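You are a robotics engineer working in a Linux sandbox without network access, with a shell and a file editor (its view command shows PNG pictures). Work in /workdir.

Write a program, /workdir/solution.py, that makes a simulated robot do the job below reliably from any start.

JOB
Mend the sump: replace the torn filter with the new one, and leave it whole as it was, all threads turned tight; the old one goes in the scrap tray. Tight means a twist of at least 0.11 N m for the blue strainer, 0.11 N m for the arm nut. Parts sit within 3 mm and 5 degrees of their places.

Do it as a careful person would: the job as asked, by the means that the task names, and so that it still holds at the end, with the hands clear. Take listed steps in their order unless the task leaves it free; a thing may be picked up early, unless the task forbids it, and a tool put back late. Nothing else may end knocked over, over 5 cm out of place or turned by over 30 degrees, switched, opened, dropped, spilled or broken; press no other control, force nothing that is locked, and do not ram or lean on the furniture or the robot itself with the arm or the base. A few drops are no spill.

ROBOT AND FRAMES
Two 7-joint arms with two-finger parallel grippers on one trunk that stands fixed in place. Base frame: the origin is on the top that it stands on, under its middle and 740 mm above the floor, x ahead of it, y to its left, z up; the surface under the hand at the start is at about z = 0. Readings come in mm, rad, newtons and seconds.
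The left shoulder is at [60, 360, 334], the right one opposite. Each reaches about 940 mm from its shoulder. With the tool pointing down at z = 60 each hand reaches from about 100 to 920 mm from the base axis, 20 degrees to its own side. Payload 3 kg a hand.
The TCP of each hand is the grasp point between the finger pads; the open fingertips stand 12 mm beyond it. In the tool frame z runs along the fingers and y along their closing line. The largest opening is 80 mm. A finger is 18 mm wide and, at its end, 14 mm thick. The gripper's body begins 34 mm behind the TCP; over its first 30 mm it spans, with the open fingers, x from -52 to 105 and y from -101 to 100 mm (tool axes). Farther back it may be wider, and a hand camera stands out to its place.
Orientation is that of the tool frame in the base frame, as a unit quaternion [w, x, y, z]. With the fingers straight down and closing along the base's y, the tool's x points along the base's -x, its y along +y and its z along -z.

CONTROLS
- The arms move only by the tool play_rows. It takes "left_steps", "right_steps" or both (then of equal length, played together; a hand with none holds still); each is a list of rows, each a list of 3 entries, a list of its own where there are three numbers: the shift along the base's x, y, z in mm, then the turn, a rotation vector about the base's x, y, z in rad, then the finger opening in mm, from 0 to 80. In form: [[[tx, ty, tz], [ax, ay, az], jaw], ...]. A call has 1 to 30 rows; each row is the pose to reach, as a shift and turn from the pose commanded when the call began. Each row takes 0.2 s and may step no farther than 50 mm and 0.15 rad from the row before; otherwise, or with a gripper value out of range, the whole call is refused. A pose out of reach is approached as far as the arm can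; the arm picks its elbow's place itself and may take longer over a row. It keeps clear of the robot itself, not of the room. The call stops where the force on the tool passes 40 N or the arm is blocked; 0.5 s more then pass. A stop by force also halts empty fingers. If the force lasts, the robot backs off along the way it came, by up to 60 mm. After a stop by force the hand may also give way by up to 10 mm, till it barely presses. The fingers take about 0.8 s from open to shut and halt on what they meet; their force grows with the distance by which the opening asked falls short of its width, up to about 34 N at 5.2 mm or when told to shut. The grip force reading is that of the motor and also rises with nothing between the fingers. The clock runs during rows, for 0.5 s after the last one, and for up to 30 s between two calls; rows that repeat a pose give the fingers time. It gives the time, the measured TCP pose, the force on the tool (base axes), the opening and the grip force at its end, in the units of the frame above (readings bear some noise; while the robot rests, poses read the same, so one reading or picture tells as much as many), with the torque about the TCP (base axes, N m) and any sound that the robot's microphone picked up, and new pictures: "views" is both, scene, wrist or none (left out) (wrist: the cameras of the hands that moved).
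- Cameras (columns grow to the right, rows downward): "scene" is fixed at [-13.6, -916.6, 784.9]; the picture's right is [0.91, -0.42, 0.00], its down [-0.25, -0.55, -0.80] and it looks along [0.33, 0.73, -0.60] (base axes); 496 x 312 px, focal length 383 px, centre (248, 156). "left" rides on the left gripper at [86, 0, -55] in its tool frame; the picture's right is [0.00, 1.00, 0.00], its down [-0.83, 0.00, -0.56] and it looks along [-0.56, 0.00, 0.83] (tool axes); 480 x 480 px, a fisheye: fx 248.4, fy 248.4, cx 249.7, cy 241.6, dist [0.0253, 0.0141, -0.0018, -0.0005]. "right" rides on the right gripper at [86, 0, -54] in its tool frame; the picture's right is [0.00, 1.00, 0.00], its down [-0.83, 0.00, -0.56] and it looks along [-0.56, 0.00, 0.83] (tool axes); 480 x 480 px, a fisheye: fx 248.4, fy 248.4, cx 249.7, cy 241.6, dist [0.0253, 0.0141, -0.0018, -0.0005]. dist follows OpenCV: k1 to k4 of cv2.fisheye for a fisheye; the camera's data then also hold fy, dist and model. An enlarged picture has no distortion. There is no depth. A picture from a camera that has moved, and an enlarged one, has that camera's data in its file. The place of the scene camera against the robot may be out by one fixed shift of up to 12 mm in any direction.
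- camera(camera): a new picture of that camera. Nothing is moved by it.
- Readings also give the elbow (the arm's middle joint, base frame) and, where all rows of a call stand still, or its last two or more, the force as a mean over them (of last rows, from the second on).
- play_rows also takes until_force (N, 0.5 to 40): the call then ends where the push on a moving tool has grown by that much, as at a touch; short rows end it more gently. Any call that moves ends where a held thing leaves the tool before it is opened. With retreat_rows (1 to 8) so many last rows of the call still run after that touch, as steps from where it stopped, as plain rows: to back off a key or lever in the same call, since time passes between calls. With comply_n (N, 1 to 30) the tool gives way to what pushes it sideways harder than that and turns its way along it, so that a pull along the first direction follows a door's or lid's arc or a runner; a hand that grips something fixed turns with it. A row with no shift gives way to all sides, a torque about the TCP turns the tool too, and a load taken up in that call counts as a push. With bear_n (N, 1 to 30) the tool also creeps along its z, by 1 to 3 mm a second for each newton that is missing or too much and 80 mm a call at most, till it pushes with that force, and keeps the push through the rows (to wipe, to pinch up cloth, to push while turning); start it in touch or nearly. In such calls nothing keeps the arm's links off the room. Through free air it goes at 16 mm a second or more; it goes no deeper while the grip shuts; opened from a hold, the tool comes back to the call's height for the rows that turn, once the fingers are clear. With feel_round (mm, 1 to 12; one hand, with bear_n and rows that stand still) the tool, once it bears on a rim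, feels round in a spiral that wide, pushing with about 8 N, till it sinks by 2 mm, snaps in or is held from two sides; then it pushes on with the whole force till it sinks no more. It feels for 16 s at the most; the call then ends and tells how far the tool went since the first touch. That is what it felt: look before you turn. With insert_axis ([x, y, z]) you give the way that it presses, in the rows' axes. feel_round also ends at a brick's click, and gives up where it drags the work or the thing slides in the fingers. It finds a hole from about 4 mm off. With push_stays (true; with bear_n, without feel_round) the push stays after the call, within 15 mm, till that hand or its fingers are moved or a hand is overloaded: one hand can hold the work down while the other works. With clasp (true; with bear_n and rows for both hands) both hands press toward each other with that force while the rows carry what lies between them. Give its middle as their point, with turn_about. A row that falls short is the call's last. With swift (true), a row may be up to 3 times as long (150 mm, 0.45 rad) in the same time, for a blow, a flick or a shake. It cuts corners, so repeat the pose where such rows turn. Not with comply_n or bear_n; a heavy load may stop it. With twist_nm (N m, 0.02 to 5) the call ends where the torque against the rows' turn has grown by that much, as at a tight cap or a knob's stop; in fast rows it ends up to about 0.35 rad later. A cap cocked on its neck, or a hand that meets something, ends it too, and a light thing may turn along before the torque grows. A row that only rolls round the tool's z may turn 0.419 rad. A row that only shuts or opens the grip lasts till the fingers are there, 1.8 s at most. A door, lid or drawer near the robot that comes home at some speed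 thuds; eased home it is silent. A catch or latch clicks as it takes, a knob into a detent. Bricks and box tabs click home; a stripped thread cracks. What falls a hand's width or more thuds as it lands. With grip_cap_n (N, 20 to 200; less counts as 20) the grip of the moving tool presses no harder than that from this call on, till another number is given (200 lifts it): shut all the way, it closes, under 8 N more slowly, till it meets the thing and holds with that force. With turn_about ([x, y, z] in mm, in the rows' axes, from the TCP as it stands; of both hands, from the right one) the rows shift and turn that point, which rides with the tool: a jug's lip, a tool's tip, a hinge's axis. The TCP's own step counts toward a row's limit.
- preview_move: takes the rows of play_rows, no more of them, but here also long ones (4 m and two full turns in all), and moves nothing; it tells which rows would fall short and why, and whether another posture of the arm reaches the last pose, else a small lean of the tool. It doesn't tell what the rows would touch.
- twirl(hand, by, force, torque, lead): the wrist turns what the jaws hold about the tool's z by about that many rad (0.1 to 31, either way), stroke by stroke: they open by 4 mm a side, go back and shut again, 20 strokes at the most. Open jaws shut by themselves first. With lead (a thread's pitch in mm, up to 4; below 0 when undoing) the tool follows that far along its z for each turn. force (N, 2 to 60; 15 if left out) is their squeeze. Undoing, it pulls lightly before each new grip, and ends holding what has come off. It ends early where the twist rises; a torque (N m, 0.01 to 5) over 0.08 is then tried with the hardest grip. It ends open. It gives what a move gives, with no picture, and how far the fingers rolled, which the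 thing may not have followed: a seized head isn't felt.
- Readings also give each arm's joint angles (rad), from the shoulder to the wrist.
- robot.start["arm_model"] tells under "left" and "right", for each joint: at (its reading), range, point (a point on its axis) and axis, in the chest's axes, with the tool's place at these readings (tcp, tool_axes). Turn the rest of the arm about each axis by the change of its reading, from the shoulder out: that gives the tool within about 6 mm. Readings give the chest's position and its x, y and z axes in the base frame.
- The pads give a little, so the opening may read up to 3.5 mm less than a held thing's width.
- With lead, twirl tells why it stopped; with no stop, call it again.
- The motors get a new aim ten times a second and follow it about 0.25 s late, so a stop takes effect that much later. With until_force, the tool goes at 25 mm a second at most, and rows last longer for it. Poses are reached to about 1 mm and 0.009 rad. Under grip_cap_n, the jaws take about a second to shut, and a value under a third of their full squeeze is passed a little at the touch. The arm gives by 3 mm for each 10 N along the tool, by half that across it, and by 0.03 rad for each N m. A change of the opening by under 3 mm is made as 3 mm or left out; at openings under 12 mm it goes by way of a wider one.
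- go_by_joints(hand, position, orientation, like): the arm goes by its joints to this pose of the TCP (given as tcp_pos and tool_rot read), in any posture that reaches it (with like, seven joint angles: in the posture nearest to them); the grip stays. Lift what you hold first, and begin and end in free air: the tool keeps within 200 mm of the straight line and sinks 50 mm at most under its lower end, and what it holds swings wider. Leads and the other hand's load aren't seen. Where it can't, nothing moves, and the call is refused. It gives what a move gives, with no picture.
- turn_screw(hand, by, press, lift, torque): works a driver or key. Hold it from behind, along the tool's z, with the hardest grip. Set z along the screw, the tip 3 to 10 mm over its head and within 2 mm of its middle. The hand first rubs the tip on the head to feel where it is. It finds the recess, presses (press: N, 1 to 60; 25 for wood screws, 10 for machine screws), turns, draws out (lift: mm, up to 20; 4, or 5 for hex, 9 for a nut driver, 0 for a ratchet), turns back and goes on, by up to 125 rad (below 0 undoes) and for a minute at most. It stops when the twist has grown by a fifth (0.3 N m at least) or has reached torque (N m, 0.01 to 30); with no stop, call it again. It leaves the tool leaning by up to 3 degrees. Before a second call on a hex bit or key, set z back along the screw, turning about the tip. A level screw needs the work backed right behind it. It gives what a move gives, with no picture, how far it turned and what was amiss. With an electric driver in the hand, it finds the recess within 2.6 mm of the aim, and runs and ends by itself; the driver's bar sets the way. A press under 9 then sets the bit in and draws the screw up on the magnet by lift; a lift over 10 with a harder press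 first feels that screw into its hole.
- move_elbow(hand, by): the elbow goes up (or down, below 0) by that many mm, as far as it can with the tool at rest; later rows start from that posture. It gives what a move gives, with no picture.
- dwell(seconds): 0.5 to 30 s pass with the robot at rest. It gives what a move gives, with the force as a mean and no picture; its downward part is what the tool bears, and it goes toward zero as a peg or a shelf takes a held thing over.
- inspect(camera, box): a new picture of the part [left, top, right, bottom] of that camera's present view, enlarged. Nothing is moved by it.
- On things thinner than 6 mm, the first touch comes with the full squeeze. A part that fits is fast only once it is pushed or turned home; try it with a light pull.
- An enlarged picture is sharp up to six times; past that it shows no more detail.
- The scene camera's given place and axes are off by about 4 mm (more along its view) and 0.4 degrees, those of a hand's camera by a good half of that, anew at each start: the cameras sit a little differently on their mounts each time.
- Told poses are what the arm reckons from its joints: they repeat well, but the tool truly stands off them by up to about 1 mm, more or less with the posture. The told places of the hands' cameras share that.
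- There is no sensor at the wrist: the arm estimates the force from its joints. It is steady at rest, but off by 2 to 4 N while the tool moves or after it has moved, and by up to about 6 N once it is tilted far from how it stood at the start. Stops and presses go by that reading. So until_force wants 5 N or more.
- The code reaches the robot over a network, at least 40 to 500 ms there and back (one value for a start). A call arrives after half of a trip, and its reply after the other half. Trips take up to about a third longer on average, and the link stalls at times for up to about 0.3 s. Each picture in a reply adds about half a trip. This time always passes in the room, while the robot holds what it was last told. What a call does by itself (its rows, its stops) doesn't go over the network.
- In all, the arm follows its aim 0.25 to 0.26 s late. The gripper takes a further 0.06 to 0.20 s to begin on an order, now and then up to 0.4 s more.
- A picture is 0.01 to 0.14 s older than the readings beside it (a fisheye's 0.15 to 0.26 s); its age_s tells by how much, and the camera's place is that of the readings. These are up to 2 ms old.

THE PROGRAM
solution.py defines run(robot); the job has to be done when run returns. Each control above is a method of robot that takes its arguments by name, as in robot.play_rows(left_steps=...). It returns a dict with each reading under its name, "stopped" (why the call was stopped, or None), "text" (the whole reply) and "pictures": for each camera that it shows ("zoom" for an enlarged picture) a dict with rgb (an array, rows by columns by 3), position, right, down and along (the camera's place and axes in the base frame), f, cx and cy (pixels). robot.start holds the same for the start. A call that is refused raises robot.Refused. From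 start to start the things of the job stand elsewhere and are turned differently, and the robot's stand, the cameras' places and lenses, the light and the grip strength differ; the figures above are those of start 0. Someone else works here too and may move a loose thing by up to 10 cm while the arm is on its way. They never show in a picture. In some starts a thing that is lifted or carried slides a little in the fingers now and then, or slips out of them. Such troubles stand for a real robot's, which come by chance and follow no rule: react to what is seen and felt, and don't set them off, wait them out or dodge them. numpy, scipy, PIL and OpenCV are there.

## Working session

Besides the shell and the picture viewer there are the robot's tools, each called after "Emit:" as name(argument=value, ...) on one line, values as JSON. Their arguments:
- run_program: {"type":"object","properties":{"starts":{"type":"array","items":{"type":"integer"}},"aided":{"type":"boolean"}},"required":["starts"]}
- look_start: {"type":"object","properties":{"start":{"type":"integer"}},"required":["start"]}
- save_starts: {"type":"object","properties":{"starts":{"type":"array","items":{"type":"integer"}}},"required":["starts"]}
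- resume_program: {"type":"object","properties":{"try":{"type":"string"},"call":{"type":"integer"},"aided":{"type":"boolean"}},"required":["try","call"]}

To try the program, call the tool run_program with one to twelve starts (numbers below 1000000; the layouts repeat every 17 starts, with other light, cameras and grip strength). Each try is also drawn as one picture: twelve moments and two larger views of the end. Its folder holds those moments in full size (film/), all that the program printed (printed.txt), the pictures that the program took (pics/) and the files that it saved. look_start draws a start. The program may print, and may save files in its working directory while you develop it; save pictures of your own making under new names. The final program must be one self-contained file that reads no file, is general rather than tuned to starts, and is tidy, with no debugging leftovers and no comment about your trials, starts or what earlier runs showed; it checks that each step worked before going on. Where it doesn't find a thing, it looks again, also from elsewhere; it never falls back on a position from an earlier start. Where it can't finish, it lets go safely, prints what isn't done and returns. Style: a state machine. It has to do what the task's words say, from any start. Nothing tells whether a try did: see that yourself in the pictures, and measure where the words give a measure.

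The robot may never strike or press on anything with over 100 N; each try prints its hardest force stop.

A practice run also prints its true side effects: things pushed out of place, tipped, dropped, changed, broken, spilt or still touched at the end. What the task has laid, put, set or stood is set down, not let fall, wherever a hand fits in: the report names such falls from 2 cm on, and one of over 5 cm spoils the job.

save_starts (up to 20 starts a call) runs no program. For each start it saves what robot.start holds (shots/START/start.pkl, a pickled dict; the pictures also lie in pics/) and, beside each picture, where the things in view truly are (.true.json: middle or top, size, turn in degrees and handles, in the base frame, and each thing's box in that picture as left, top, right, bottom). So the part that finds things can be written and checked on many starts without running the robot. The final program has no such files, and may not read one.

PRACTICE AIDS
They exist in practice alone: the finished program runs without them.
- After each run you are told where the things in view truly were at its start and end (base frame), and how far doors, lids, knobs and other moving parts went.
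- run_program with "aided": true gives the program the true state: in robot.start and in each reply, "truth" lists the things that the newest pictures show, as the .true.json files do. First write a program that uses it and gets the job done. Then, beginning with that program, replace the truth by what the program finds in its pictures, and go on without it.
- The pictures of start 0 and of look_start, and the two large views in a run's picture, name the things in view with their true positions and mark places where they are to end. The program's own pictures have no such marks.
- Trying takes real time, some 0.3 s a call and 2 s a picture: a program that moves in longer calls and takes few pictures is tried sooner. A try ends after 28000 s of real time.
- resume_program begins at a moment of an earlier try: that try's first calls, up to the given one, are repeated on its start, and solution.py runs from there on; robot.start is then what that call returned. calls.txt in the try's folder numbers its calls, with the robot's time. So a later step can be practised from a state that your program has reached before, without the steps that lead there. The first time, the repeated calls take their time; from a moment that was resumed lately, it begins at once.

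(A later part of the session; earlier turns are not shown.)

```bash
cd /workdir && cat src/d_arm.py src/e_bench.py
```

```text
# ---------------------------------------------------------------------------------------------
# Moving
# ---------------------------------------------------------------------------------------------

class Trouble(Exception):
    """A step didn't work out; it may be tried again."""


HAND_BODY = cloud([block(-28, 28, -101, 101, -100, -34), block(-52, -28, -18, 18, -74, -36),
                   block(66, 106, -18, 18, -76, -35), cylinder(50, -250, -100)], 12)


@lru_cache
def hand_points(opening):
    """Points of the hand in the tool's frame, for clearance tests."""
    return np.r_[HAND_BODY, cloud(finger_solids(opening), 10)]


class Arm:
    """One arm: its readings, the pose it was last told, and what it holds."""

    def __init__(self, robot, side, rest_bearing):
        self.robot, self.side, self.rest_bearing = robot, side, rest_bearing
        self.mirror = 1 if side == "left" else -1
        self.shoulder = np.add(robot.start["arm_model"][side]["point"][0],
                               robot.start["chest position"])
        self.note(robot.start)
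        self.aim, self.jaw = self.tool, 80.0
        self.resting = False                    # out of the other arm's way
        self.mount = np.eye(4)                  # the camera's true place against the told one
        self.sump = None                        # the sump's pose as this arm measures it
        self.held, self.grip = None, None

    def note(self, reply):
        w, x, y, z = reply[f"{self.side}_tool_rot"]
        self.tool = pose(reply[f"{self.side}_tcp_pos"], Rotation.from_quat([x, y, z, w]).as_rotvec())
        self.opening = reply[f"{self.side}_opening"]
        self.joints = reply[f"{self.side}_joint angles"]

    # -- what is easy for it

    def bearing(self, point):
        """The point's direction from the shoulder in degrees, and its level distance."""
        x, y = point[:2] - self.shoulder[:2]
        return math.degrees(math.atan2(y, x)), math.hypot(x, y)

    def at_bearing(self, degrees, distance, z):
        angle = math.radians(degrees)
        return np.array([self.shoulder[0] + distance * math.cos(angle),
                         self.shoulder[1] + distance * math.sin(angle), z])

    def aloft(self, bearing):
        """A tool pose high over everything."""
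        return tool_pose(self.at_bearing(bearing, 420, 450), bearing)

    def easy_yaw(self, point):
        """The tool's yaw there at which the last joint is in the middle of its range."""
        return self.bearing(point)[0] - 45 * self.mirror

    def roll(self, tool):
        return wrapped(yaw_of(tool) - self.easy_yaw(tool[:3, 3]))

    def strain(self, tool):
        """Zero for an easy pose; one where a joint comes to its end or the other arm is met."""
        along = tool[:3, 2]
        flange = tool[:3, 3] - 207 * along - self.shoulder
        outward = flange * [1, 1, 0]
        outward = outward - (outward @ along) * along
        stretch = np.linalg.norm(flange - 88 * outward / np.linalg.norm(outward))
        across = -2 * self.shoulder[:2] * [0, 1]
        passing = np.clip(across @ flange[:2] / (flange[:2] @ flange[:2]), 0, 1) * flange[:2] - across
        roll, lean = abs(self.roll(tool)), 180 - lean_of(tool)
        return max((265 - stretch) / 85, (stretch - 630) / 75, (roll - 95) / 60,
                   (260 - np.linalg.norm(passing)) / 75, 0.0) + roll / 2000 + lean / 500

    def is_twisted(self):
        """Whether the elbow has drifted far to one side."""
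        return abs(self.joints[2]) > 0.9

    def in_reach(self, poses):
        """Whether the robot itself finds that it can go through these poses."""
        rows = self.rows_for(poses)[::-math.ceil(len(poses) / 30)][::-1]
        return "every row is in reach" in self.robot.preview_move(**{f"{self.side}_steps": rows})["text"]

    # -- rows

    def rows_for(self, poses):
        rows, before = [], np.zeros(3)
        for there in poses:
            turn = turn_of(there @ inverse(self.aim))
            if np.linalg.norm(turn - before) > math.pi:
                turn = turn * (1 - math.tau / np.linalg.norm(turn))
            rows.append([(there[:3, 3] - self.aim[:3, 3]).tolist(), turn.tolist(), float(self.jaw)])
            before = turn
        return rows

    def play(self, poses, **options):
        """Go through these poses, one a row. Returns why the arm stopped early, or None."""
        while poses:
            now, poses = poses[:30], poses[30:]
            reply = self.robot.play_rows(**{f"{self.side}_steps": self.rows_for(now)}, **options)
            self.note(reply)
            stopped = reply["stopped"] or ("out of reach" if "out of reach" in reply["text"] else None)
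            self.aim = self.tool if stopped else now[-1]
            if self.held and (self.is_empty() or "left the tool" in (stopped or "")):
                self.after_slip()
            if stopped:
                return stopped
        return None

    def is_empty(self):
        return self.opening < 0.65 * self.grip.width

    def after_slip(self):
        """Let the thing that slipped come to rest; it is lost unless the fingers have caught it."""
        thing = self.held
        self.note(self.robot.dwell(seconds=2))
        if self.is_empty():
            thing.lose(self.carried(), fell=True)
            self.held = None
        raise Trouble(f"the {thing.name} slipped in the {self.side} hand")

    def between(self, start, end, share, round_base):
        """A pose on the way; the wrist turns the way that its last joint allows."""
        first, last = self.bearing(start[:3, 3]), self.bearing(end[:3, 3])
        swing = self.roll(end) - self.roll(start) + last[0] - first[0]
        point = start[:3, 3] + share * (end[:3, 3] - start[:3, 3])
        if round_base:
            point = self.at_bearing(*np.add(first, share * np.subtract(last, first)), point[2])
        rest = turn_of(flat(0, 0, 0, -swing) @ end @ inverse(start))
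        there = flat(0, 0, 0, share * swing) @ pose(turn=share * rest) @ start
        there[:3, 3] = point
        return there

    def path(self, start, end, step=42.0, round_base=False):
        """The rows from start to end, with a gentle beginning and ending."""
        marks = [self.between(start, end, k / 8, round_base) for k in range(9)]
        count = math.ceil(8 * max(max(np.linalg.norm(b[:3, 3] - a[:3, 3]) / step,
                                      angle_between(a, b) / 8) for a, b in zip(marks, marks[1:])))
        lengths = np.r_[0.5, np.ones(count - 1), 0.5] if count > 1 else np.ones(1)
        return [self.between(start, end, share, round_base)
                for share in np.cumsum(lengths) / lengths.sum()]

    # -- moves

    def follow(self, poses):
        """Move through free air, and come to rest."""
        stopped = self.play(poses + poses[-1:])
        if stopped:
            raise Trouble(f"the {self.side} arm stopped on its way: {stopped}")

    def move(self, target, step=42.0):
        self.follow(self.path(self.aim, target, step))

    def swing(self, bearing):
        """Go from one pose aloft to another by the joints, and end with the elbow up."""
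        target = self.aloft(bearing)
        x, y, z, w = Rotation.from_matrix(target[:3, :3]).as_quat().tolist()
        posture = [-self.mirror * math.radians(bearing), -0.5, 0.0, 2.2, 0.0, 1.4, 0.0]
        reply = self.robot.go_by_joints(hand=self.side, position=target[:3, 3].tolist(),
                                        orientation=[w, x, y, z], like=posture)
        self.note(reply)
        self.aim = self.tool if reply["stopped"] else target
        if reply["stopped"]:
            raise Trouble(f"the {self.side} arm stopped on its way: {reply['stopped']}")

    def settle(self, target):
        """Go to a pose close by, and take out what is left of the level error and the lean."""
        if not np.allclose(self.aim, target, atol=1e-3):
            self.move(target, 20)
        for _ in range(2):
            shift = (target[:3, 3] - self.tool[:3, 3]) * [1, 1, 0]
            turn = turn_of(target @ inverse(self.tool))
            if np.linalg.norm(shift) < 0.65 and np.linalg.norm(turn) < 0.008:
                break
            corrected = pose(turn=0.7 * turn) @ self.aim
            corrected[:3, 3] = self.aim[:3, 3] + 0.6 * shift
            self.follow([corrected])
            self.aim = target

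    def feel(self, height, force=7.0, step=4.0):
        """Go up or down to this height slowly, but stop at a touch. Returns whether it touched."""
        start = self.aim
        stopped = self.play(self.path(start, lifted(start, height - start[2, 3]), step),
                            until_force=force)
        if stopped:
            self.aim = lifted(start, self.tool[2, 3] - start[2, 3])
        return stopped is not None

    def spin(self, degrees):
        """Roll the tool briskly about its own axis, anticlockwise from above."""
        start, count = self.aim, math.ceil(abs(degrees) / 22)
        stopped = self.play([start @ flat(0, 0, 0, -degrees * (k + 1) / count) for k in range(count)])
        if stopped:
            raise Trouble(f"the {self.side} wrist stopped turning: {stopped}")

    def screw(self, degrees, axis, pitch, torque):
        """Follow a thread about an upright axis till the torque stops it. Returns the degrees turned."""
        start, count = self.aim, math.ceil(abs(degrees) / 8.4)

        def turned(angle):
            return about(axis, flat(0, 0, pitch * angle / 360, angle)) @ start

        if self.play([turned(degrees * (k + 1) / count) for k in range(count)], twist_nm=torque):
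            measured = degrees / 2 + wrapped(yaw_of(self.tool) - yaw_of(start) - degrees / 2)
            degrees = float(np.clip(measured, *sorted((0, degrees))))
            self.aim = turned(degrees)
        return degrees

    # -- fingers and camera

    def open(self, opening):
        self.held, self.jaw = None, min(opening, 80)
        self.play([self.aim])

    def shut_on(self, thing, grip):
        self.jaw = 0
        self.play([self.aim] * 2)
        if not grip.width - 4 < self.opening < grip.width + 3:
            raise Trouble(f"the fingers didn't get hold of the {thing.name}")
        self.held, self.grip = thing, grip

    def carried(self):
        """The held thing's pose."""
        return self.tool @ self.grip.pose

    def load(self):
        """(shape, pose) of what is held."""
        return [(self.held.shape, self.carried())] if self.held else []

    def body(self):
        """Points of the hand, and of what it holds, in the tool's frame."""
        hand = hand_points(round(max(self.opening, self.jaw)))
        return np.r_[hand, apply(self.grip.pose, self.held.cloud)] if self.held else hand

    def photograph(self):
        picture = self.robot.camera(camera=self.side)["pictures"][self.side]
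        return View(picture, self.tool, self.opening, self.mount)


# ---------------------------------------------------------------------------------------------
# The bench: what stands where, where there is room, and how to get there
# ---------------------------------------------------------------------------------------------

CELL = 2.5
GRID = np.stack(np.meshgrid(np.arange(-150, 900, CELL), np.arange(-950, 950, CELL), indexing="ij"), -1)
UNKNOWN_HEIGHT = 285.0      # taken for all that is neither bare table nor a thing of the job
LOOSE_HEIGHT = 58.0         # a loose thing may have been moved to anywhere
CLEARANCE = 15.0
CEILING = 520.0
MIDDLE = np.array([400.0, 0.0, 0.0])


def cells(points):
    index = np.round((points[..., :2] - GRID[0, 0]) / CELL).astype(int)
    return tuple(np.clip(index[..., k], 0, GRID.shape[k] - 1) for k in (0, 1))


def widened(image, margin):
    size = 2 * round(margin / CELL) + 1
    return cv2.dilate(image.astype(np.float32), cv2.getStructuringElement(cv2.MORPH_ELLIPSE, (size, size)))


def disc(centre, radius):
    return np.linalg.norm(GRID - centre[:2], axis=-1) < radius


def relief(placed):
    """How high these (shape, pose) pairs stand on each cell."""
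    heights = np.zeros(GRID.shape[:2], np.float32)
    solids = [apply(where, solid.corners) for shape, where in placed for solid in shape.solids]
    for corners in sorted(solids, key=lambda corners: corners[:, 2].max()):
        outline = cv2.convexHull(np.c_[cells(corners)[::-1]].astype(np.int32))
        cv2.fillConvexPoly(heights, outline, corners[:, 2].max())
    return heights


@dataclass
class Stance:
    """An arm's way of holding a thing at some place, and how awkward it is."""
    arm: Arm
    grip: Grip
    tool: np.ndarray = None
    cost: float = math.inf


class Bench:
    def __init__(self, things, arms):
        self.things = things
        self.bare = np.zeros(GRID.shape[:2], bool)
        self.columns = np.any([disc(np.zeros(2), 85)] + [disc(arm.shoulder, 90) for arm in arms], axis=0)
        self.barred = []        # (arm, tool pose) that the robot has found out of its reach

    def placed(self, *without):
        """(shape, pose) of all other things whose place is known."""
        return [(thing.shape, thing.pose) for thing in self.things.values()
                if thing.pose is not None and thing not in without]

    def in_sump(self):
        return [thing for thing in self.things.values() if thing.seated or thing.name == "sump"]

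    def loose(self):
        return [thing for thing in self.things.values()
                if thing.pose is not None and thing not in self.in_sump()]

    def note_table(self, view):
        """Mark the table that this view shows to be bare."""
        green = cv2.erode(view.colours["green"] * view.usable, np.ones((3, 3)))
        pixels = view.project(np.dstack([GRID, np.zeros(GRID.shape[:2])]))
        self.bare |= (view.read(green, pixels) > 0.99) & disc(view.eye, 2.2 * view.eye[2])

    def is_table(self, point):
        return self.bare[disc(point, 40)].any()

    def heights(self, *without):
        """How high things stand on each cell, with a margin round them."""
        self.bare |= widened(relief(self.placed()), 20) > 0
        unknown = cv2.morphologyEx((~self.bare).astype(np.float32), cv2.MORPH_OPEN, np.ones((9, 9)))
        return np.maximum(widened(unknown, 10) * UNKNOWN_HEIGHT,
                          widened(relief(self.placed(*without)), 4))

    def headroom(self, points, heights):
        """How far the nearest of these points is above what stands under it."""
        under = cells(points)
        return -math.inf if self.columns[under].any() else (points[:, 2] - heights[under]).min()

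    def is_barred(self, arm, tool):
        return any(arm is who and gap(tool, there) < 40 and angle_between(tool, there) < 17
                   for who, there in self.barred)

    def stance(self, arm, thing, grip, where, heights, in_sump=False):
        """The arm's easiest tool pose that holds the thing at where with this grip."""
        tool, yaws = where @ inverse(grip.pose), [0]
        if in_sump and not grip.for_sump:
            return Stance(arm, grip)
        if in_sump and thing.seat_yaws:
            yaws = thing.seat_yaws[:1]
        elif thing.spins(where):
            easy = (arm.easy_yaw(where[:3, 3]) - yaw_of(tool)) * np.sign(where[2, 2])
            yaws = easy + np.arange(-120, 121, 15)
        tools = [where @ flat(0, 0, 0, yaw) @ inverse(grip.pose) for yaw in yaws]
        costs = [max(arm.strain(tool), arm.strain(lifted(tool, 100))) for tool in tools]
        hand = hand_points(grip.opening)
        for k in np.argsort(costs):
            if (costs[k] < 1.1 and self.headroom(apply(tools[k], hand), heights) > 1
                    and not self.is_barred(arm, tools[k])):
                return Stance(arm, grip, tools[k], costs[k])
        return Stance(arm, grip)

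    def spot(self, thing, rest, stances, near, kept_free=()):
        """A free place on the table for the thing to rest so, at which all these arms can hold it."""
        heights = widened(self.heights(thing), 5)
        taken = (heights > 0) | (widened(self.columns, 40) > 0)
        for centre in kept_free:
            taken |= disc(centre, 45)
        room = ndimage.distance_transform_edt(~taken) * CELL
        points = GRID[::8, ::8][room[::8, ::8] > 25]
        points = points[[all(180 < s.arm.bearing(point)[1] < 800 for s in stances) for point in points]]
        options = []
        for yaw in (0,) if thing.spins(rest) else range(0, 360, 15):
            footprint = apply(flat(0, 0, 0, yaw) @ rest, thing.cloud)[:, :2]
            margins = room[cells(points[:, None] + footprint)].min(1)
            costs = np.linalg.norm(points - near[:2], axis=1) / 2500 + np.maximum(55 - margins, 0) / 100
            options += [(cost, *point, yaw) for cost, point, margin in zip(costs, points, margins)
                        if margin > 18]
        best, best_cost = None, 1.3
        for cost, x, y, yaw in sorted(options):
            if cost >= best_cost - 0.1:
                break
            where = flat(x, y, 0, yaw) @ rest
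            cost += sum(self.stance(s.arm, thing, s.grip, where, heights).cost for s in stances)
            if cost < best_cost:
                best, best_cost = where, cost
        if best is None:
            raise Trouble(f"there is no room for the {thing.name}")
        return best

    def routes(self, arm, target):
        """Ways over all things to target, or to as little above it as is clear; the best first."""
        heights, body = np.maximum(widened(self.heights(), 10), LOOSE_HEIGHT), arm.body()

        def clear_height(tool):
            return tool[2, 3] + CLEARANCE - self.headroom(apply(tool, body), heights)

        def inward(tool):
            way = (MIDDLE - tool[:3, 3]) * [1, 1, 0]
            return pose(way * min(1, 130 / (np.linalg.norm(way) + 1e-6))) @ tool

        def raised(tool, level):
            return lifted(tool, max(level - tool[2, 3], 0))

        def legs(stops, step, round_base):
            """Rows through the stops, with a halt at each, so that no corner is cut."""
            return [tool for a, b in zip(stops, stops[1:]) if not np.allclose(a, b, atol=1e-3)
                    for tool in arm.path(a, b, step, round_base) + [b]]

        start, routes = arm.aim, []
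        end = raised(target, min(clear_height(target), CEILING))
        for stops in ([start, end], [start, inward(end), end], [start, inward(start), end],
                      [start, inward(start), inward(end), end]):
            for round_base in (False, True):
                needs = [(clear_height(tool), tool[2, 3]) for tool in legs(stops, 14, round_base)]
                level = max([clear for clear, z in needs if clear > z + 1], default=0.0)
                if level < CEILING:
                    way = legs([start, *(raised(stop, level) for stop in stops), end], 42, round_base)
                    routes.append((len(way) + 60 * max(map(arm.strain, way + [end])), way or [end]))
        return [way for _, way in sorted(routes, key=lambda route: route[0])]
```

```bash
cd /workdir && cat src/f_scout.py src/h_job.py
```

```text
# ---------------------------------------------------------------------------------------------
# Getting about and finding things
# ---------------------------------------------------------------------------------------------

class Scout:
    def __init__(self, robot):
        self.robot = robot
        self.things = make_things()
        self.sump, self.tray = self.things["sump"], self.things["scrap tray"]
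        self.arms = [Arm(robot, "right", -115), Arm(robot, "left", 30)]
        self.bench = Bench(self.things, self.arms)

    # -- getting about

    def go(self, arm, target, then=None):
        """Take the tool to target or to just above it, from where it must be able to go on to then."""
        for way in self.bench.routes(arm, target)[:4]:
            if arm.in_reach(way + ([] if then is None else arm.path(way[-1], then))):
                arm.follow(way)
                return
        self.bench.barred.append((arm, target if then is None else then))
        raise Trouble(f"there is no clear way for the {arm.side} hand")

    def straighten(self, arm):
        """Bring the hand aloft in front of its shoulder, with the elbow up."""
        if not arm.resting:
            self.go(arm, arm.aloft(0))
        if arm.is_twisted():
            self.bench.barred = [entry for entry in self.bench.barred if entry[0] is not arm]
        if arm.resting or arm.is_twisted():
            arm.resting = False
            arm.swing(0)

    def retire(self, arm):
        if not arm.resting:
            self.straighten(arm)
            arm.swing(arm.rest_bearing)
            arm.resting = True

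    def travel(self, arm, target, then=None):
        """Like go, with the other arm out of the way."""
        for other in self.arms:
            if other is not arm:
                self.retire(other)
        if arm.resting or (arm.is_twisted() and not arm.held and gap(arm.aim, target) > 60):
            self.straighten(arm)
        self.go(arm, target, then)

    def viewpoint(self, arm, point, roll, z):
        """A tool pose over the point, or as near to it as is easy for the arm."""
        bearing, distance = arm.bearing(point)
        point = arm.at_bearing(bearing, np.clip(distance, 350, 660), z)
        return tool_pose(point, arm.easy_yaw(point) + roll * arm.mirror)

    def lookouts(self, arm):
        """High poses from which the hand's camera overlooks the table."""
        places = ((0, 360, 0), (-50, 430, -90), (-25, 520, -180), (35, 420, 35), (-65, 520, -65))
        return [tool_pose(arm.at_bearing(arm.mirror * bearing, distance, 380), arm.mirror * yaw)
                for bearing, distance, yaw in places]

    def handiest(self, point):
        """The arm that looks at this point most easily; one that is out already goes first."""
        def cost(arm):
            tool = self.viewpoint(arm, point, 0, 230)
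            return arm.strain(tool) + np.linalg.norm(tool[:2, 3] - point[:2]) / 100 + 0.5 * arm.resting

        return min(self.arms, key=cost)

    # -- the sump

    def sump_with_parts(self, *without):
        parts = [thing for thing in self.bench.in_sump() if thing not in (self.sump, *without)]
        return joined([(self.sump.shape, np.eye(4))] + [(part.shape, part.in_sump()) for part in parts])

    def note_sump(self, where):
        self.sump.pose = where
        for thing in self.things.values():
            if thing.seated:
                thing.pose = where @ thing.in_sump()

    def fit_sump(self, views, start, load=(), **options):
        """Fit the sump with the parts that are fast in it; the spray arm is free to turn."""
        spray_arm = self.things["spray arm"]
        fixed = [thing for thing in self.bench.in_sump() if thing is not spray_arm]
        others = self.bench.placed(*fixed) + list(load)
        return fit_edges(views, self.sump_with_parts(spray_arm), start, others, **options)

    def measure_sump(self, arm):
        """Look at the sump from all round, to learn its pose and how this arm's camera sits."""
        views, fits, guess = [], [], self.sump.pose
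        for roll in (90, 30, -30, -90):
            self.travel(arm, self.viewpoint(arm, guess[:3, 3], roll, 230))
            views.append(arm.photograph())
        for start in (guess, guess @ flat(0, 0, 0, 180)):
            self.note_sump(start)
            fits.append(self.fit_sump(views, start, mount=arm.mount))
        where, share, mount = max(fits, key=lambda fit: fit[1])
        if share < 0.5:
            self.sump.pose = None
            raise Trouble("the sump doesn't look as it should")
        arm.sump, arm.mount = where, mount
        self.note_sump(where)
        for view in views:
            view.remount(mount)
            self.study(view, arm)

    # -- loose things

    def unhidden(self, view, others):
        """The part of the view in which a loose thing would stand out from the table or the tray."""
        return view.hidden_by([other for other in others if other[0] is not self.tray.shape])

    def in_tray(self, where, thing):
        x, y, _ = apply(inverse(self.tray.pose) @ where, thing.middle)
        return abs(x) < 60 and abs(y) < 50

    def locate(self, view, thing, near, span, load=()):
        """Search the table within span of near for the thing. Returns whether it was found."""
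        before = thing.last if thing.pose is None else thing.pose
        others = self.bench.placed(thing) + list(load)
        found = search(view, thing, others, self.unhidden(view, others), near, span,
                       thing.rests if thing.fell else thing.rests[:1])
        if before is not None:
            found = [(quality - angle_between(thing.motion(before, where), np.eye(4)) / 1800, where)
                     for quality, where in found if self.bench.is_table(where[:3, 3])]
        if found:
            thing.pose = max(found, key=lambda entry: entry[0])[1]
            if thing is not self.tray and self.tray.pose is not None and self.in_tray(thing.pose, thing):
                thing.pose = lifted(thing.pose, TRAY_FLOOR)
        return bool(found)

    def is_in_seat(self, view, thing):
        """Whether the view shows the thing in its seat, or as far up its thread as it is thought to be."""
        start = self.sump.pose @ thing.in_sump()
        where, share, _ = fit_edges([view], thing.shape, start, self.bench.placed(thing), reaches=(5, 4, 3, 2.5))
        return share > 0.55 and gap(where, start) < 3

    def study(self, view, arm):
        """Note what the view shows of bare table, of missing things and of things that were moved."""
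        self.bench.note_table(view)
        if self.sump.pose is None:
            whole = Thing("whole sump", self.sump_with_parts(), "any")
            if self.locate(view, whole, view.eye, 600):
                self.note_sump(whole.pose)
        for thing in list(self.things.values())[::-1]:
            if thing is self.sump or thing is arm.held or thing.seated:
                continue
            if thing.pose is not None:
                if is_gone(view, thing, view.hidden_by(self.bench.placed(thing) + arm.load())):
                    self.locate(view, thing, thing.pose[:3, 3], 130, arm.load())
            elif thing.last is None or not self.locate(view, thing, thing.last[:3, 3], 250, arm.load()):
                self.locate(view, thing, view.eye, 600, arm.load())

    def look(self, arm):
        view = arm.photograph()
        self.study(view, arm)
        return view

    def find(self, thing):
        """Look for the thing from over where it was last, then from high over the whole table."""
        places = [(arm, lookout) for arm in self.arms for lookout in self.lookouts(arm)]
        if thing.last is not None:
            point = thing.last[:3, 3]
            arm = self.handiest(point)
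            places = [(arm, self.viewpoint(arm, point, roll, 250)) for roll in (0, 90, -90)] + places
        for arm, tool in places:
            if self.bench.is_barred(arm, tool):
                continue
            self.travel(arm, tool)
            view = self.look(arm)
            if thing.pose is None and thing.fell and gap(thing.last, self.sump.pose) < 200:
                thing.undone = thing.thread
                thing.seated = self.is_in_seat(view, thing)
                self.note_sump(self.sump.pose)
            if thing.pose is not None:
                return
        raise Trouble(f"the {thing.name} is nowhere to be seen")

    def sight(self, arm, thing):
        """Find a loose thing anew from close by; it may have been moved."""
        view, others = self.look(arm), self.bench.placed(thing) + arm.load()
        quality, where = judge(view, thing, thing.pose, others, self.unhidden(view, others))
        if quality > 0:
            thing.pose = where
        if quality == 0 or thing.fell:
            if not self.locate(view, thing, thing.pose[:3, 3], 160, arm.load()) and quality == 0:
                thing.lose(thing.pose)
                raise Trouble(f"the {thing.name} isn't where it was")


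# ---------------------------------------------------------------------------------------------
# The job
# ---------------------------------------------------------------------------------------------

class State(Enum):
    SURVEY = "look the bench over"
    FIND = "find the {}"
    TAKE_OFF = "take the {} off the sump"
    STAND_UP = "stand the {} up"
    SCRAP = "put the {} in the scrap tray"
    PUT_IN = "put the {} in its place"
    CHECK = "check the work"
    RECOVER = "free the hands"
    DONE = "rest"


ORDER = ("torn filter", "filter", "steel screen", "blue strainer", "spray arm", "arm nut")
MOST_VISITS = {State.FIND: 5, State.CHECK: 4, State.RECOVER: 40}    # to one state with one thing
USUAL_VISITS = 10


class Job(Fitter):
    def __init__(self, robot):
        super().__init__(robot)
        self.parts = [self.things[name] for name in ORDER]
        self.checked = False

    def next_state(self):
        """What is to be done next, as things stand, and with which thing."""
        if not self.kept_free:
            return State.SURVEY, None
        for thing in (self.tray, *self.parts):
            if thing.pose is None:
                return State.FIND, thing
        to_do = [part for part in self.parts if not part.fitted]
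        if not to_do:
            return State.DONE if self.checked else State.CHECK, None
        self.checked, due = False, to_do[0]
        scrap = due is self.parts[0]
        covering = [part for part in self.parts[self.parts.index(due) + 1:] if part.seated]
        if covering and (due.seated or not scrap):
            return State.TAKE_OFF, covering[-1]
        if not due.is_upright():
            return State.STAND_UP, due
        return State.SCRAP if scrap else State.PUT_IN, due

    def survey(self, _):
        if not self.bench.bare.any():
            for arm in self.arms:
                self.study(View(self.robot.start["pictures"][arm.side], arm.tool, arm.opening, arm.mount), arm)
        for arm, lookout in zip(self.arms, (0, 1)):
            if arm.sump is None:
                self.travel(arm, self.lookouts(arm)[lookout])
                self.look(arm)
                if self.sump.pose is None:
                    self.find(self.sump)
                self.measure_sump(arm)
        for thing in (self.tray, self.things["filter"]):
            if thing.pose is None:
                self.find(thing)
        both = [Stance(arm, thing.grips[0]) for arm in self.arms]
        self.kept_free = [self.bench.spot(thing, thing.rests[0], both, self.sump.pose[:3, 3])[:3, 3]]

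    def clear_away(self, thing):
        self.put_aside(self.fetch(thing))

    def scrap(self, thing):
        arm = self.fetch(thing, lifted(self.tray.pose, TRAY_FLOOR))
        for _ in range(3):
            where = lifted(self.tray.pose, TRAY_FLOOR)
            tool = self.bench.stance(arm, thing, arm.grip, where, self.bench.heights()).tool
            if tool is None:
                break
            self.travel(arm, lifted(tool, 110), tool)
            self.sight(arm, self.tray)
            if gap(self.tray.pose, where) < 15:
                self.set_down(arm, lifted(self.tray.pose, TRAY_FLOOR))
                thing.fitted = self.in_tray(thing.pose, thing)
                return
        raise Trouble(f"the {arm.side} hand doesn't get to the scrap tray")

    def put_in(self, thing):
        arm = self.fetch(thing, self.sump.pose @ thing.seat, in_sump=True)
        self.insert(arm)
        if thing.pitch:
            self.screw_in(arm)
        thing.seated, thing.fell = True, False
        self.note_sump(self.sump.pose)
        self.withdraw(arm)
        self.travel(arm, lifted(arm.aim, 30))
        if not self.is_in_seat(self.look(arm), thing):
            thing.lose(thing.pose, fell=True)
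            raise Trouble(f"the {thing.name} hasn't stayed in its seat")
        thing.fitted = True

    def check(self, _):
        """See that the torn filter lies in the tray and the outer parts sit, and clear the hands away."""
        arm, torn = self.handiest(self.tray.pose[:3, 3]), self.parts[0]
        self.travel(arm, self.viewpoint(arm, self.tray.pose[:3, 3], 0, 200))
        self.sight(arm, self.tray)
        self.sight(arm, torn)
        torn.fitted = self.in_tray(torn.pose, torn)
        arm, views = self.handiest(self.sump.pose[:3, 3]), []
        for roll in (60, -60):
            self.travel(arm, self.viewpoint(arm, self.sump.pose[:3, 3], roll, 230))
            views.append(self.look(arm))
        for part in self.parts[2:]:
            part.fitted = any(self.is_in_seat(view, part) for view in views)
        for arm in self.arms:
            self.retire(arm)
        self.checked = True

    def recover(self, _):
        """Let go of what stands on something, set down what is carried, and lift the hands clear."""
        for arm in self.arms:
            if arm.held and arm.held.pose is None:
                arm.feel(arm.aim[2, 3] + 25, force=20, step=5)
                self.put_aside(arm)
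            elif arm.aim[2, 3] < 200:
                self.withdraw(arm)

    def work(self, state, thing):
        """Do the work of this state. Returns the next state and its thing."""
        steps = {State.SURVEY: self.survey, State.FIND: self.find, State.TAKE_OFF: self.clear_away,
                 State.STAND_UP: self.clear_away, State.SCRAP: self.scrap, State.PUT_IN: self.put_in,
                 State.CHECK: self.check, State.RECOVER: self.recover}
        try:
            steps[state](thing)
        except (Trouble, self.robot.Refused) as trouble:
            print(f"Trouble: {trouble}.")
            return State.RECOVER, None
        return self.next_state()

    def give_up(self, state, thing):
        print(f"Giving up: can't {state.value.format(thing and thing.name)}.")
        for arm in self.arms:
            try:
                if arm.held and arm.held.pose is None:
                    arm.feel(0)
                if arm.held:
                    self.withdraw(arm)
                self.retire(arm)
            except (Trouble, self.robot.Refused) as trouble:
                print(f"Trouble: {trouble}.")
        print("Not in place:", ", ".join(part.name for part in self.parts if not part.fitted) or "nothing")


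def run(robot):
    job, visits = Job(robot), Counter()
    state, thing = job.next_state()
    while state is not State.DONE:
        visits[state, thing] += 1
        if visits[state, thing] > MOST_VISITS.get(state, USUAL_VISITS):
            job.give_up(state, thing)
            return
        state, thing = job.work(state, thing)
    print("The sump is mended.")
```

```bash
cd /workdir && cat src/g_fitter.py src/z_dev.py
```

```text
# ---------------------------------------------------------------------------------------------
# Taking, screwing and putting
# ---------------------------------------------------------------------------------------------

HAND_OVER = 0.45            # what setting a thing down for a better stance costs
STOP_TWIST = 0.35           # N m; the wrist's own friction may pass for this much
MORE_TWIST = 0.15           # N m; what has to come on top of it at a true stop
PROBES = [(radius * math.cos(angle), radius * math.sin(angle))      # offsets tried at a seat's rim
          for radius, count in ((0, 2), (1.6, 6), (3.2, 8))
          for angle in np.linspace(0, math.tau, count, endpoint=False)]


def most_upright(thing, grip):
    """The thing as upright as it can be set on the table from this grip."""
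    tilts = np.arange(-55, 36)
    ups = -np.c_[np.sin(np.radians(tilts)), np.zeros(len(tilts)), np.cos(np.radians(tilts))]
    clear = ((hand_points(grip.opening) @ ups.T).min(0)
             > (apply(grip.pose, thing.shape.corners) @ ups.T).min(0) + 1.2)
    tilt = tilts[np.argmax(ups @ grip.pose[:3, 2] + 10 * clear)]
    return thing.resting(tool_pose((0, 0, 0), 0, tilt) @ grip.pose)


class Fitter(Scout):
    def __init__(self, robot):
        super().__init__(robot)
        self.kept_free = []     # a place for handing things over

    # -- taking

    def stances(self, thing, where, grips, in_sump):
        """For each arm and each of the grips, the best stance at where."""
        heights = self.bench.heights(thing, *(self.bench.in_sump() if in_sump else ()))
        return [self.bench.stance(arm, thing, grip, where, heights, in_sump)
                for arm in self.arms for grip in grips]

    def plan(self, thing, goal, in_sump):
        """The stance in which to take the thing, and the one for its goal if it must change hands."""
        grips = thing.grips_now()
        takes = self.stances(thing, thing.pose, grips, thing.seated)
        for take in takes:
            take.cost += 0.3 * (not take.grip.for_sump) + lean_of(most_upright(thing, take.grip)) / 50
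        gives = takes if goal is None else self.stances(thing, goal, grips, in_sump)
        if not all(any(stance.tool is not None for stance in options) for options in (takes, gives)):
            raise Trouble(f"no hand can get at the {thing.name} or its place")
        take, give = min(zip(takes, gives), key=lambda pair: pair[0].cost + pair[1].cost)
        best_take, best_give = (min(options, key=lambda s: s.cost) for options in (takes, gives))
        if take.cost + give.cost > best_take.cost + best_give.cost + HAND_OVER:
            return best_take, best_give
        return take, None

    def approach(self, thing, goal, in_sump):
        """Bring an open hand over the thing. Returns the plan for it."""
        for _ in range(4):
            take, give = self.plan(thing, goal, in_sump)
            arm, planned = take.arm, thing.pose
            arm.jaw = take.grip.opening
            if thing.seated:
                take.tool = arm.sump @ inverse(self.sump.pose) @ take.tool
                self.travel(arm, lifted(take.tool, 45), take.tool)
                return take, give
            for height in (110, 40):
                self.travel(arm, lifted(take.tool, height), take.tool)
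                self.sight(arm, thing)
                tool = thing.motion(planned, thing.pose) @ take.tool
                if gap(tool, take.tool) > 12 or angle_between(tool, take.tool) > 10:
                    break
            else:
                take.tool = tool
                return take, give
        raise Trouble(f"the {thing.name} doesn't stay where it was seen")

    def grasp(self, thing, take):
        """Come down round the thing and shut the fingers on it."""
        arm, z = take.arm, take.tool[2, 3]
        arm.settle(lifted(take.tool, min(thing.shape.top(thing.pose) + 21, arm.aim[2, 3]) - z))
        if arm.feel(z) and arm.tool[2, 3] > z + 2.5:
            raise Trouble(f"the fingers met something on their way down to the {thing.name}")
        arm.shut_on(thing, take.grip)
        if not thing.seated:
            where, share = self.seen_in_hand(arm.photograph(), arm)
            if share < 0.35 or gap(where, arm.carried()) > 8:
                raise Trouble(f"the {thing.name} isn't between the fingers as it should be")

    def lift_out(self, arm):
        """Draw the held thing straight up, clear of what it stood in."""
        thing, z = arm.held, arm.aim[2, 3]
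        rise = 12.0
        if thing.seated:
            rise = np.clip(self.sump.shape.top(self.sump.pose) + 8 - thing.pose[2, 3], 12, thing.entry + 40)
        if arm.feel(z + rise, force=20, step=5):
            arm.feel(z)
            raise Trouble(f"the {thing.name} doesn't come free")
        thing.lose(thing.pose)

    def fetch(self, thing, goal=None, in_sump=False):
        """Get the thing into a hand that can take it to goal; returns that arm."""
        for _ in range(3):
            take, give = self.approach(thing, goal, in_sump)
            arm = take.arm
            self.grasp(thing, take)
            if thing.seated and thing.pitch:
                self.unscrew(arm)
            self.lift_out(arm)
            if give is None:
                return arm
            self.set_down(arm, self.bench.spot(thing, thing.rests[0], [take, give], arm.aim[:3, 3]))
        raise Trouble(f"the {thing.name} can't be handed over")

    # -- holding

    def seen_in_hand(self, view, arm):
        """The held thing's pose as the view shows it, and the share of its edges that show there."""
        fits = []
        for sunk, turned in ((0, 0), (7, 0), (3, 0.3), (3, -0.3), (3, 0.6), (3, -0.6)):
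            start = arm.tool @ pose((0, 0, sunk), (0, turned, 0)) @ arm.grip.pose
            where, share, _ = fit_edges([view], arm.held.shape, start, (), IN_THE_GRIP, arm.tool,
                                        reaches=(14, 10, 8, 6, 4, 3, 2.5))
            fits.append((where, share - 0.1 * bool(fits)))
            if fits[0][1] > 0.6:
                break
        return max(fits, key=lambda fit: fit[1])

    def check_grip(self, arm):
        """See how the held thing sits in the fingers; it may have slid. Returns the view."""
        view, thing, before = self.look(arm), arm.held, arm.carried()
        where, share = self.seen_in_hand(view, arm)
        shift, turned = apply(where, thing.middle) - apply(before, thing.middle), angle_between(where, before)
        if share > 0.4:
            arm.grip = replace(arm.grip, pose=inverse(arm.tool) @ (where if turned > 3 else pose(shift) @ before))
            if turned > 7 or np.linalg.norm(shift) > 8:
                raise Trouble(f"the {thing.name} has slid in the fingers")
        return view

    def withdraw(self, arm):
        """Open the fingers and draw them up clear of what they held."""
        if arm.opening > 3:
            arm.open(max(arm.jaw, arm.opening + 14))
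        if arm.feel(arm.aim[2, 3] + 32, force=12, step=5):
            raise Trouble(f"the {arm.side} hand caught on something")

    # -- threads

    def stroke_yaws(self, arm, thing):
        """The tool's yaws between which it can turn the thing in the sump."""
        if thing.seat_yaws:
            return [yaw_of(arm.sump) + yaw for yaw in thing.seat_yaws]
        easy = arm.easy_yaw(apply(arm.sump, thing.seat[:3, 3]))
        return easy - 90, easy + 90

    def stroke_to(self, arm, end):
        """The turn in degrees from the tool's yaw to the first (0) or last (1) yaw of a stroke."""
        yaws = self.stroke_yaws(arm, arm.held)
        return yaws[end] - np.mean(yaws) - wrapped(yaw_of(arm.aim) - np.mean(yaws))

    def new_grip(self, arm, end):
        """Let go of a threaded part, turn to one end of the stroke and take it again."""
        thing, turn = arm.held, self.stroke_to(arm, end)
        grip = thing.grips[0]
        self.note_sump(self.sump.pose)
        arm.open(grip.width + 12)
        arm.spin(turn)
        arm.move(tool_pose((arm.sump @ thing.in_sump() @ inverse(grip.pose))[:3, 3], yaw_of(arm.aim)))
        arm.shut_on(thing, grip)

    def on_thread(self, arm):
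        """Whether the held part withstands a light pull."""
        start = arm.aim
        if not arm.feel(start[2, 3] + 8, force=9, step=2):
            return False
        arm.move(start)
        return True

    def unscrew(self, arm):
        """Turn the held part back stroke by stroke, till it comes free."""
        thing = arm.held
        thing.fitted = False
        for _ in range(8 + 3 * round(thing.thread / thing.pitch)):
            stroke = self.stroke_to(arm, 1)
            arm.spin(stroke)
            thing.undone = min(thing.undone + thing.pitch * stroke / 360, thing.thread)
            if not self.on_thread(arm):
                return
            self.new_grip(arm, 0)
        raise Trouble(f"the {thing.name} doesn't come off its thread")

    def screw_in(self, arm):
        """Turn the held part down its thread till it stops, or till the full grip slips on it."""
        thing, left = arm.held, arm.held.thread
        axis = apply(arm.sump, thing.seat[:3, 3])
        for _ in range(10 + 3 * round(thing.thread / thing.pitch)):
            stroke = self.stroke_to(arm, 0)
            turned = arm.screw(stroke, axis, thing.pitch, STOP_TWIST)
            left += thing.pitch * turned / 360
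            thing.undone = max(left, 0.0)
            if not thing.seated and not self.on_thread(arm):
                thing.fell = True
                raise Trouble(f"the {thing.name} didn't take its thread")
            thing.seated = True
            self.note_sump(self.sump.pose)
            stopped = left < thing.pitch and turned - stroke > 15 and arm.screw(-15, axis, 0, MORE_TWIST) > -9
            if stopped or left < -1.5 * thing.pitch:
                thing.undone = 0.0
                return
            self.new_grip(arm, 1)
        raise Trouble(f"the {thing.name} jams on its thread")

    # -- putting

    def set_down(self, arm, where):
        """Set the held thing on the table or in the tray, and see how it has come to rest."""
        thing, level = arm.held, arm.held.shape.bottom(where)
        tool = self.bench.stance(arm, thing, arm.grip, where, self.bench.heights()).tool
        if tool is None:
            raise Trouble(f"the {arm.side} hand can't get the {thing.name} to its place")
        self.travel(arm, tool, tool)
        self.check_grip(arm)
        z = arm.tool[2, 3] + level - thing.shape.bottom(arm.carried())
        if self.bench.headroom(apply(lifted(tool, z - tool[2, 3]), arm.body()), self.bench.heights()) < -5:
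            raise Trouble(f"the place for the {thing.name} is no longer free")
        if not arm.feel(z - 8) or arm.tool[2, 3] > z + 6:
            raise Trouble(f"the {thing.name} didn't come to stand")
        self.note_rest(thing, arm.carried(), level)
        arm.open(arm.grip.width + 12)
        room = apply(arm.tool, arm.body())[:, 2].min() - level
        arm.feel(arm.aim[2, 3] - np.clip(room, 1, 4), force=5)      # strips off what clings to a pad
        self.withdraw(arm)
        self.travel(arm, lifted(tool, 60))
        self.sight(arm, thing)

    def note_rest(self, thing, where, level):
        """The thing is let go at where; it will settle upright unless it leans far."""
        thing.fell = lean_of(where) > 10
        x, y, _ = apply(where, thing.middle)
        thing.pose = where if thing.fell else flat(x, y, level, yaw_of(where))

    def put_aside(self, arm):
        """Set the held thing on a free spot, as upright as the grip allows."""
        rest = most_upright(arm.held, arm.grip)
        self.set_down(arm, self.bench.spot(arm.held, rest, [Stance(arm, arm.grip)], arm.aim[:3, 3],
                                           self.kept_free))

    def line_up(self, arm, place):
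        """The tool pose that puts the held part at this place in the sump, by one picture of both."""
        view = self.check_grip(arm)
        sump, share, _ = self.fit_sump([view], arm.sump, arm.load(), freedom=NEARLY_LEVEL, reaches=(4, 3, 2.5))
        error = (apply(sump, place[:3, 3] + [0, 0, arm.held.entry]) - apply(arm.sump, place[:3, 3])) * [1, 1, 0]
        if share < 0.4 or np.linalg.norm(error) > 4:
            error = np.zeros(3)
        return pose(error) @ arm.sump @ place @ inverse(arm.grip.pose)

    def insert(self, arm):
        """Lower the held part into its seat, or on to the start of its thread."""
        thing = arm.held
        yaw = thing.seat_yaws[0] if thing.seat_yaws else 0
        if thing.pitch:
            yaw = self.stroke_yaws(arm, thing)[1] - yaw_of(arm.sump)
        place, entry = lifted(thing.seat @ flat(0, 0, 0, yaw), thing.thread), thing.entry - thing.thread
        tool = arm.sump @ place @ inverse(arm.grip.pose)
        self.travel(arm, tool, tool)
        for x, y in PROBES:
            if x == y == 0:
                tool = self.line_up(arm, place)
            z = tool[2, 3]
            if arm.aim[2, 3] > z + entry + 12:
                arm.move(lifted(tool, arm.aim[2, 3] - z))
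                if arm.feel(z + entry + 5):
                    break
            arm.settle(pose((x, y, entry + 5)) @ tool)
            if arm.feel(z - 7) and abs(arm.tool[2, 3] - z) < 3:
                thing.undone = thing.thread
                return
            if arm.feel(z + entry + 5, force=15):
                break
        raise Trouble(f"the {thing.name} doesn't go into its seat")


# ======================= dev layer (not part of the final program) =======================
import pickle, os, traceback, time, sys, builtins
DEV = dict(n=0, clock=0.0, job=None, state=None, truth=None, log=None, visits=None)
def dlog(*a):
    DEV['log'].write(f"[{DEV['n']:3d} {DEV['clock']:6.1f}] " + ' '.join(str(x) for x in a) + '\n'); DEV['log'].flush()
def dpose(T):
    if T is None: return 'None'
    return '(%.1f %.1f %.1f y%.1f l%.1f)' % (*T[:3, 3], yaw_of(T), lean_of(T))
def dtool(T): return '(%.1f %.1f %.1f y%.1f l%.1f)' % (*T[:3, 3], yaw_of(T), 180 - lean_of(T)) if T is not None else 'None'
class Proxy:
    def __init__(s, r): s.r = r; s.start = r.start; s.Refused = r.Refused
    def __getattr__(s, name):
        f = getattr(s.r, name)
        def call(**kw):
            DEV['n'] += 1
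            try: rep = f(**kw)
            except Exception as e:
                dlog(name, 'REFUSED', e); raise
            DEV['clock'] = rep.get('clock', DEV['clock'])
            if 'truth' in rep and rep.get('pictures'): DEV['truth'] = rep['truth']
            h = 'left' if 'left_steps' in kw or kw.get('hand') == 'left' else 'right'
            extra = [x[:230] for x in rep['text'].split('\n') if not x.startswith(('left_', 'right_', 'clock', 'chest', 'stops so', 'head pan')) and 'joints allow' not in x]
            if h + '_tcp_pos' in rep and name != 'camera':
                q = rep[h + '_tool_rot']; T = pose(rep[h + '_tcp_pos'], Rotation.from_quat([*q[1:], q[0]]).as_rotvec())
                opts = {k: v for k, v in kw.items() if not k.endswith('_steps') and k not in ('position', 'orientation', 'like', 'hand')}
                dlog('   ', sys._getframe(2 if name == 'play_rows' else 1).f_code.co_name, h[0], len(kw.get(h + '_steps', [])), opts or '', dtool(T), 'F', rep.get(h + '_mean force', rep[h + '_force']), 'Tz', rep[h + '_wrist_torque'][2], 'o', rep[h + '_opening'], 'J', [round(x, 1) for x in rep[h + '_joint angles']], extra or '')
            elif name != 'camera' and 'every row is in reach' not in rep['text']: dlog('   ', name, extra)
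            return rep
        return call
def dtruth():
    t = DEV['truth']
    return {x['name']: x for x in (t['things'] if isinstance(t, dict) else t or []) if 'centre' in x}
def dtrue(name):
    t = dtruth().get(name)
    return f"TRUE {t['centre']} y{t['yaw']} t{t.get('tilt')} {t.get('foot_top_z')}" if t else ''
_photo = Arm.photograph
def photograph(self):
    v = _photo(self); job = DEV['job']; f = sys._getframe(1); names = []
    while f and len(names) < 3:
        if f.f_code.co_name not in ('g', 'look'): names.append(f.f_code.co_name)
        f = f.f_back
    pickle.dump(dict(picture=v.picture, tool=v.tool, opening=v.opening, mount=self.mount, side=self.side, truth=dtruth(), state=DEV['state'], who=names[0], callers=names,
                     poses={k: t.pose for k, t in job.things.items()}, last={k: t.last for k, t in job.things.items()}, undone={k: t.undone for k, t in job.things.items()},
                     seated=[k for k, t in job.things.items() if t.seated], held=self.held and self.held.name, grip=self.grip and self.grip.pose, sump=self.sump),
                open(f"v{DEV['n']:03d}.pkl", 'wb'))
    held = self.held and self.held.name
    dlog('  photo', '<'.join(names), *([held, 'believed', dpose(self.carried()), dtrue(held)] if held else []))
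    return v
Arm.photograph = photograph
def dshow(x):
    if isinstance(x, Thing): return x.name + ':' + dpose(x.pose)
    if isinstance(x, Arm): return x.side
    if isinstance(x, Stance): return f'<{x.arm.side} {dtool(x.tool)} {x.cost:.2f}>'
    if isinstance(x, np.ndarray): return dpose(x) if x.shape == (4, 4) else str(np.round(x, 1))
    if isinstance(x, (list, tuple)): return '[' + ', '.join(dshow(y) for y in x) + ']'
    if isinstance(x, float): return '%.2f' % x
    return '.' if isinstance(x, (View, Shape)) else str(x)
def traced(cls, name):
    f = getattr(cls, name)
    def g(self, *a, **k):
        t0 = time.process_time(); r = f(self, *a, **k)
        names = [x.name for x in a if isinstance(x, Thing)] if name.startswith(('sight', 'find', 'locate', 'is_in_seat')) else []
        dlog(' ', name, dshow(a), '->', dshow(r), '%.1fs' % (time.process_time() - t0), *[dtrue(n) for n in names])
        return r
    setattr(cls, name, g)
for _c, _names in ((Job, 'plan sight locate fit_sump fetch set_down insert seen_in_hand line_up unscrew screw_in is_in_seat find_on_sump'), (Bench, 'spot')):
    for _n in _names.split():
        if hasattr(_c, _n): traced(_c, _n)
DYN = 'pose last fell seated undone fitted'.split()
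def dsave(job, state, thing):
    d = dict(state=state.name, thing=thing and thing.name, n=DEV['n'], things={k: {a: getattr(t, a) for a in DYN} for k, t in job.things.items()}, bare=np.packbits(job.bench.bare),
             job={k: v for k, v in job.__dict__.items() if k in ('kept_free', 'checked')},
             arms=[{k: (v.name if isinstance(v, Thing) else v.__dict__ if isinstance(v, Grip) else v) for k, v in a.__dict__.items() if k != 'robot'} for a in job.arms])
    pickle.dump(d, open(f"state{DEV['n']:03d}.pkl", 'wb'))
_work = Job.work
def work(self, state, thing):
    DEV['state'] = state.name + ' ' + (thing.name if thing else ''); dsave(self, state, thing); dlog('STATE', DEV['state'])
    return _work(self, state, thing)
Job.work = work
_init, _next, _run = Job.__init__, Job.next_state, run
def init(job, robot):
    _init(job, robot); DEV['job'] = job
    if RESUME:
        d = pickle.load(open(RESUME, 'rb')); DEV['n'] = d['n']; job.__dict__.update(d['job'])
        job.bench.bare = np.unpackbits(d['bare'])[:job.bench.bare.size].reshape(job.bench.bare.shape).astype(bool)
        for k, x in d['things'].items(): job.things[k].__dict__.update(x)
        for a, x in zip(job.arms, d['arms']):
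            a.__dict__.update(x); a.held = job.things.get(a.held); a.grip = a.grip and Grip(**a.grip)
        DEV['first'] = State[d['state']], job.things.get(d['thing'])
    if HOOK: exec(open(HOOK).read(), dict(globals(), job=job, robot=robot))
Job.__init__ = init
Job.next_state = lambda job: DEV.pop('first', None) or _next(job)
def run(robot):
    DEV['log'] = open('log.txt', 'w')
    robot = Proxy(robot)
    if RESUME:
        s0 = pickle.load(open('/workdir/shots/0/start.pkl', 'rb')); robot.start = dict(s0, **{k: v for k, v in robot.start.items() if k != 'pictures'})
    globals()['print'] = lambda *a, **k: (dlog('PRINT', *a), builtins.print(f"@{DEV['n']} {DEV['state']}:", *a, **k))
    try: _run(robot)
    except SystemExit: pass
    except Exception:
        dlog(traceback.format_exc()); print('CRASH', traceback.format_exc().strip().split('\n')[-1][:200])
```

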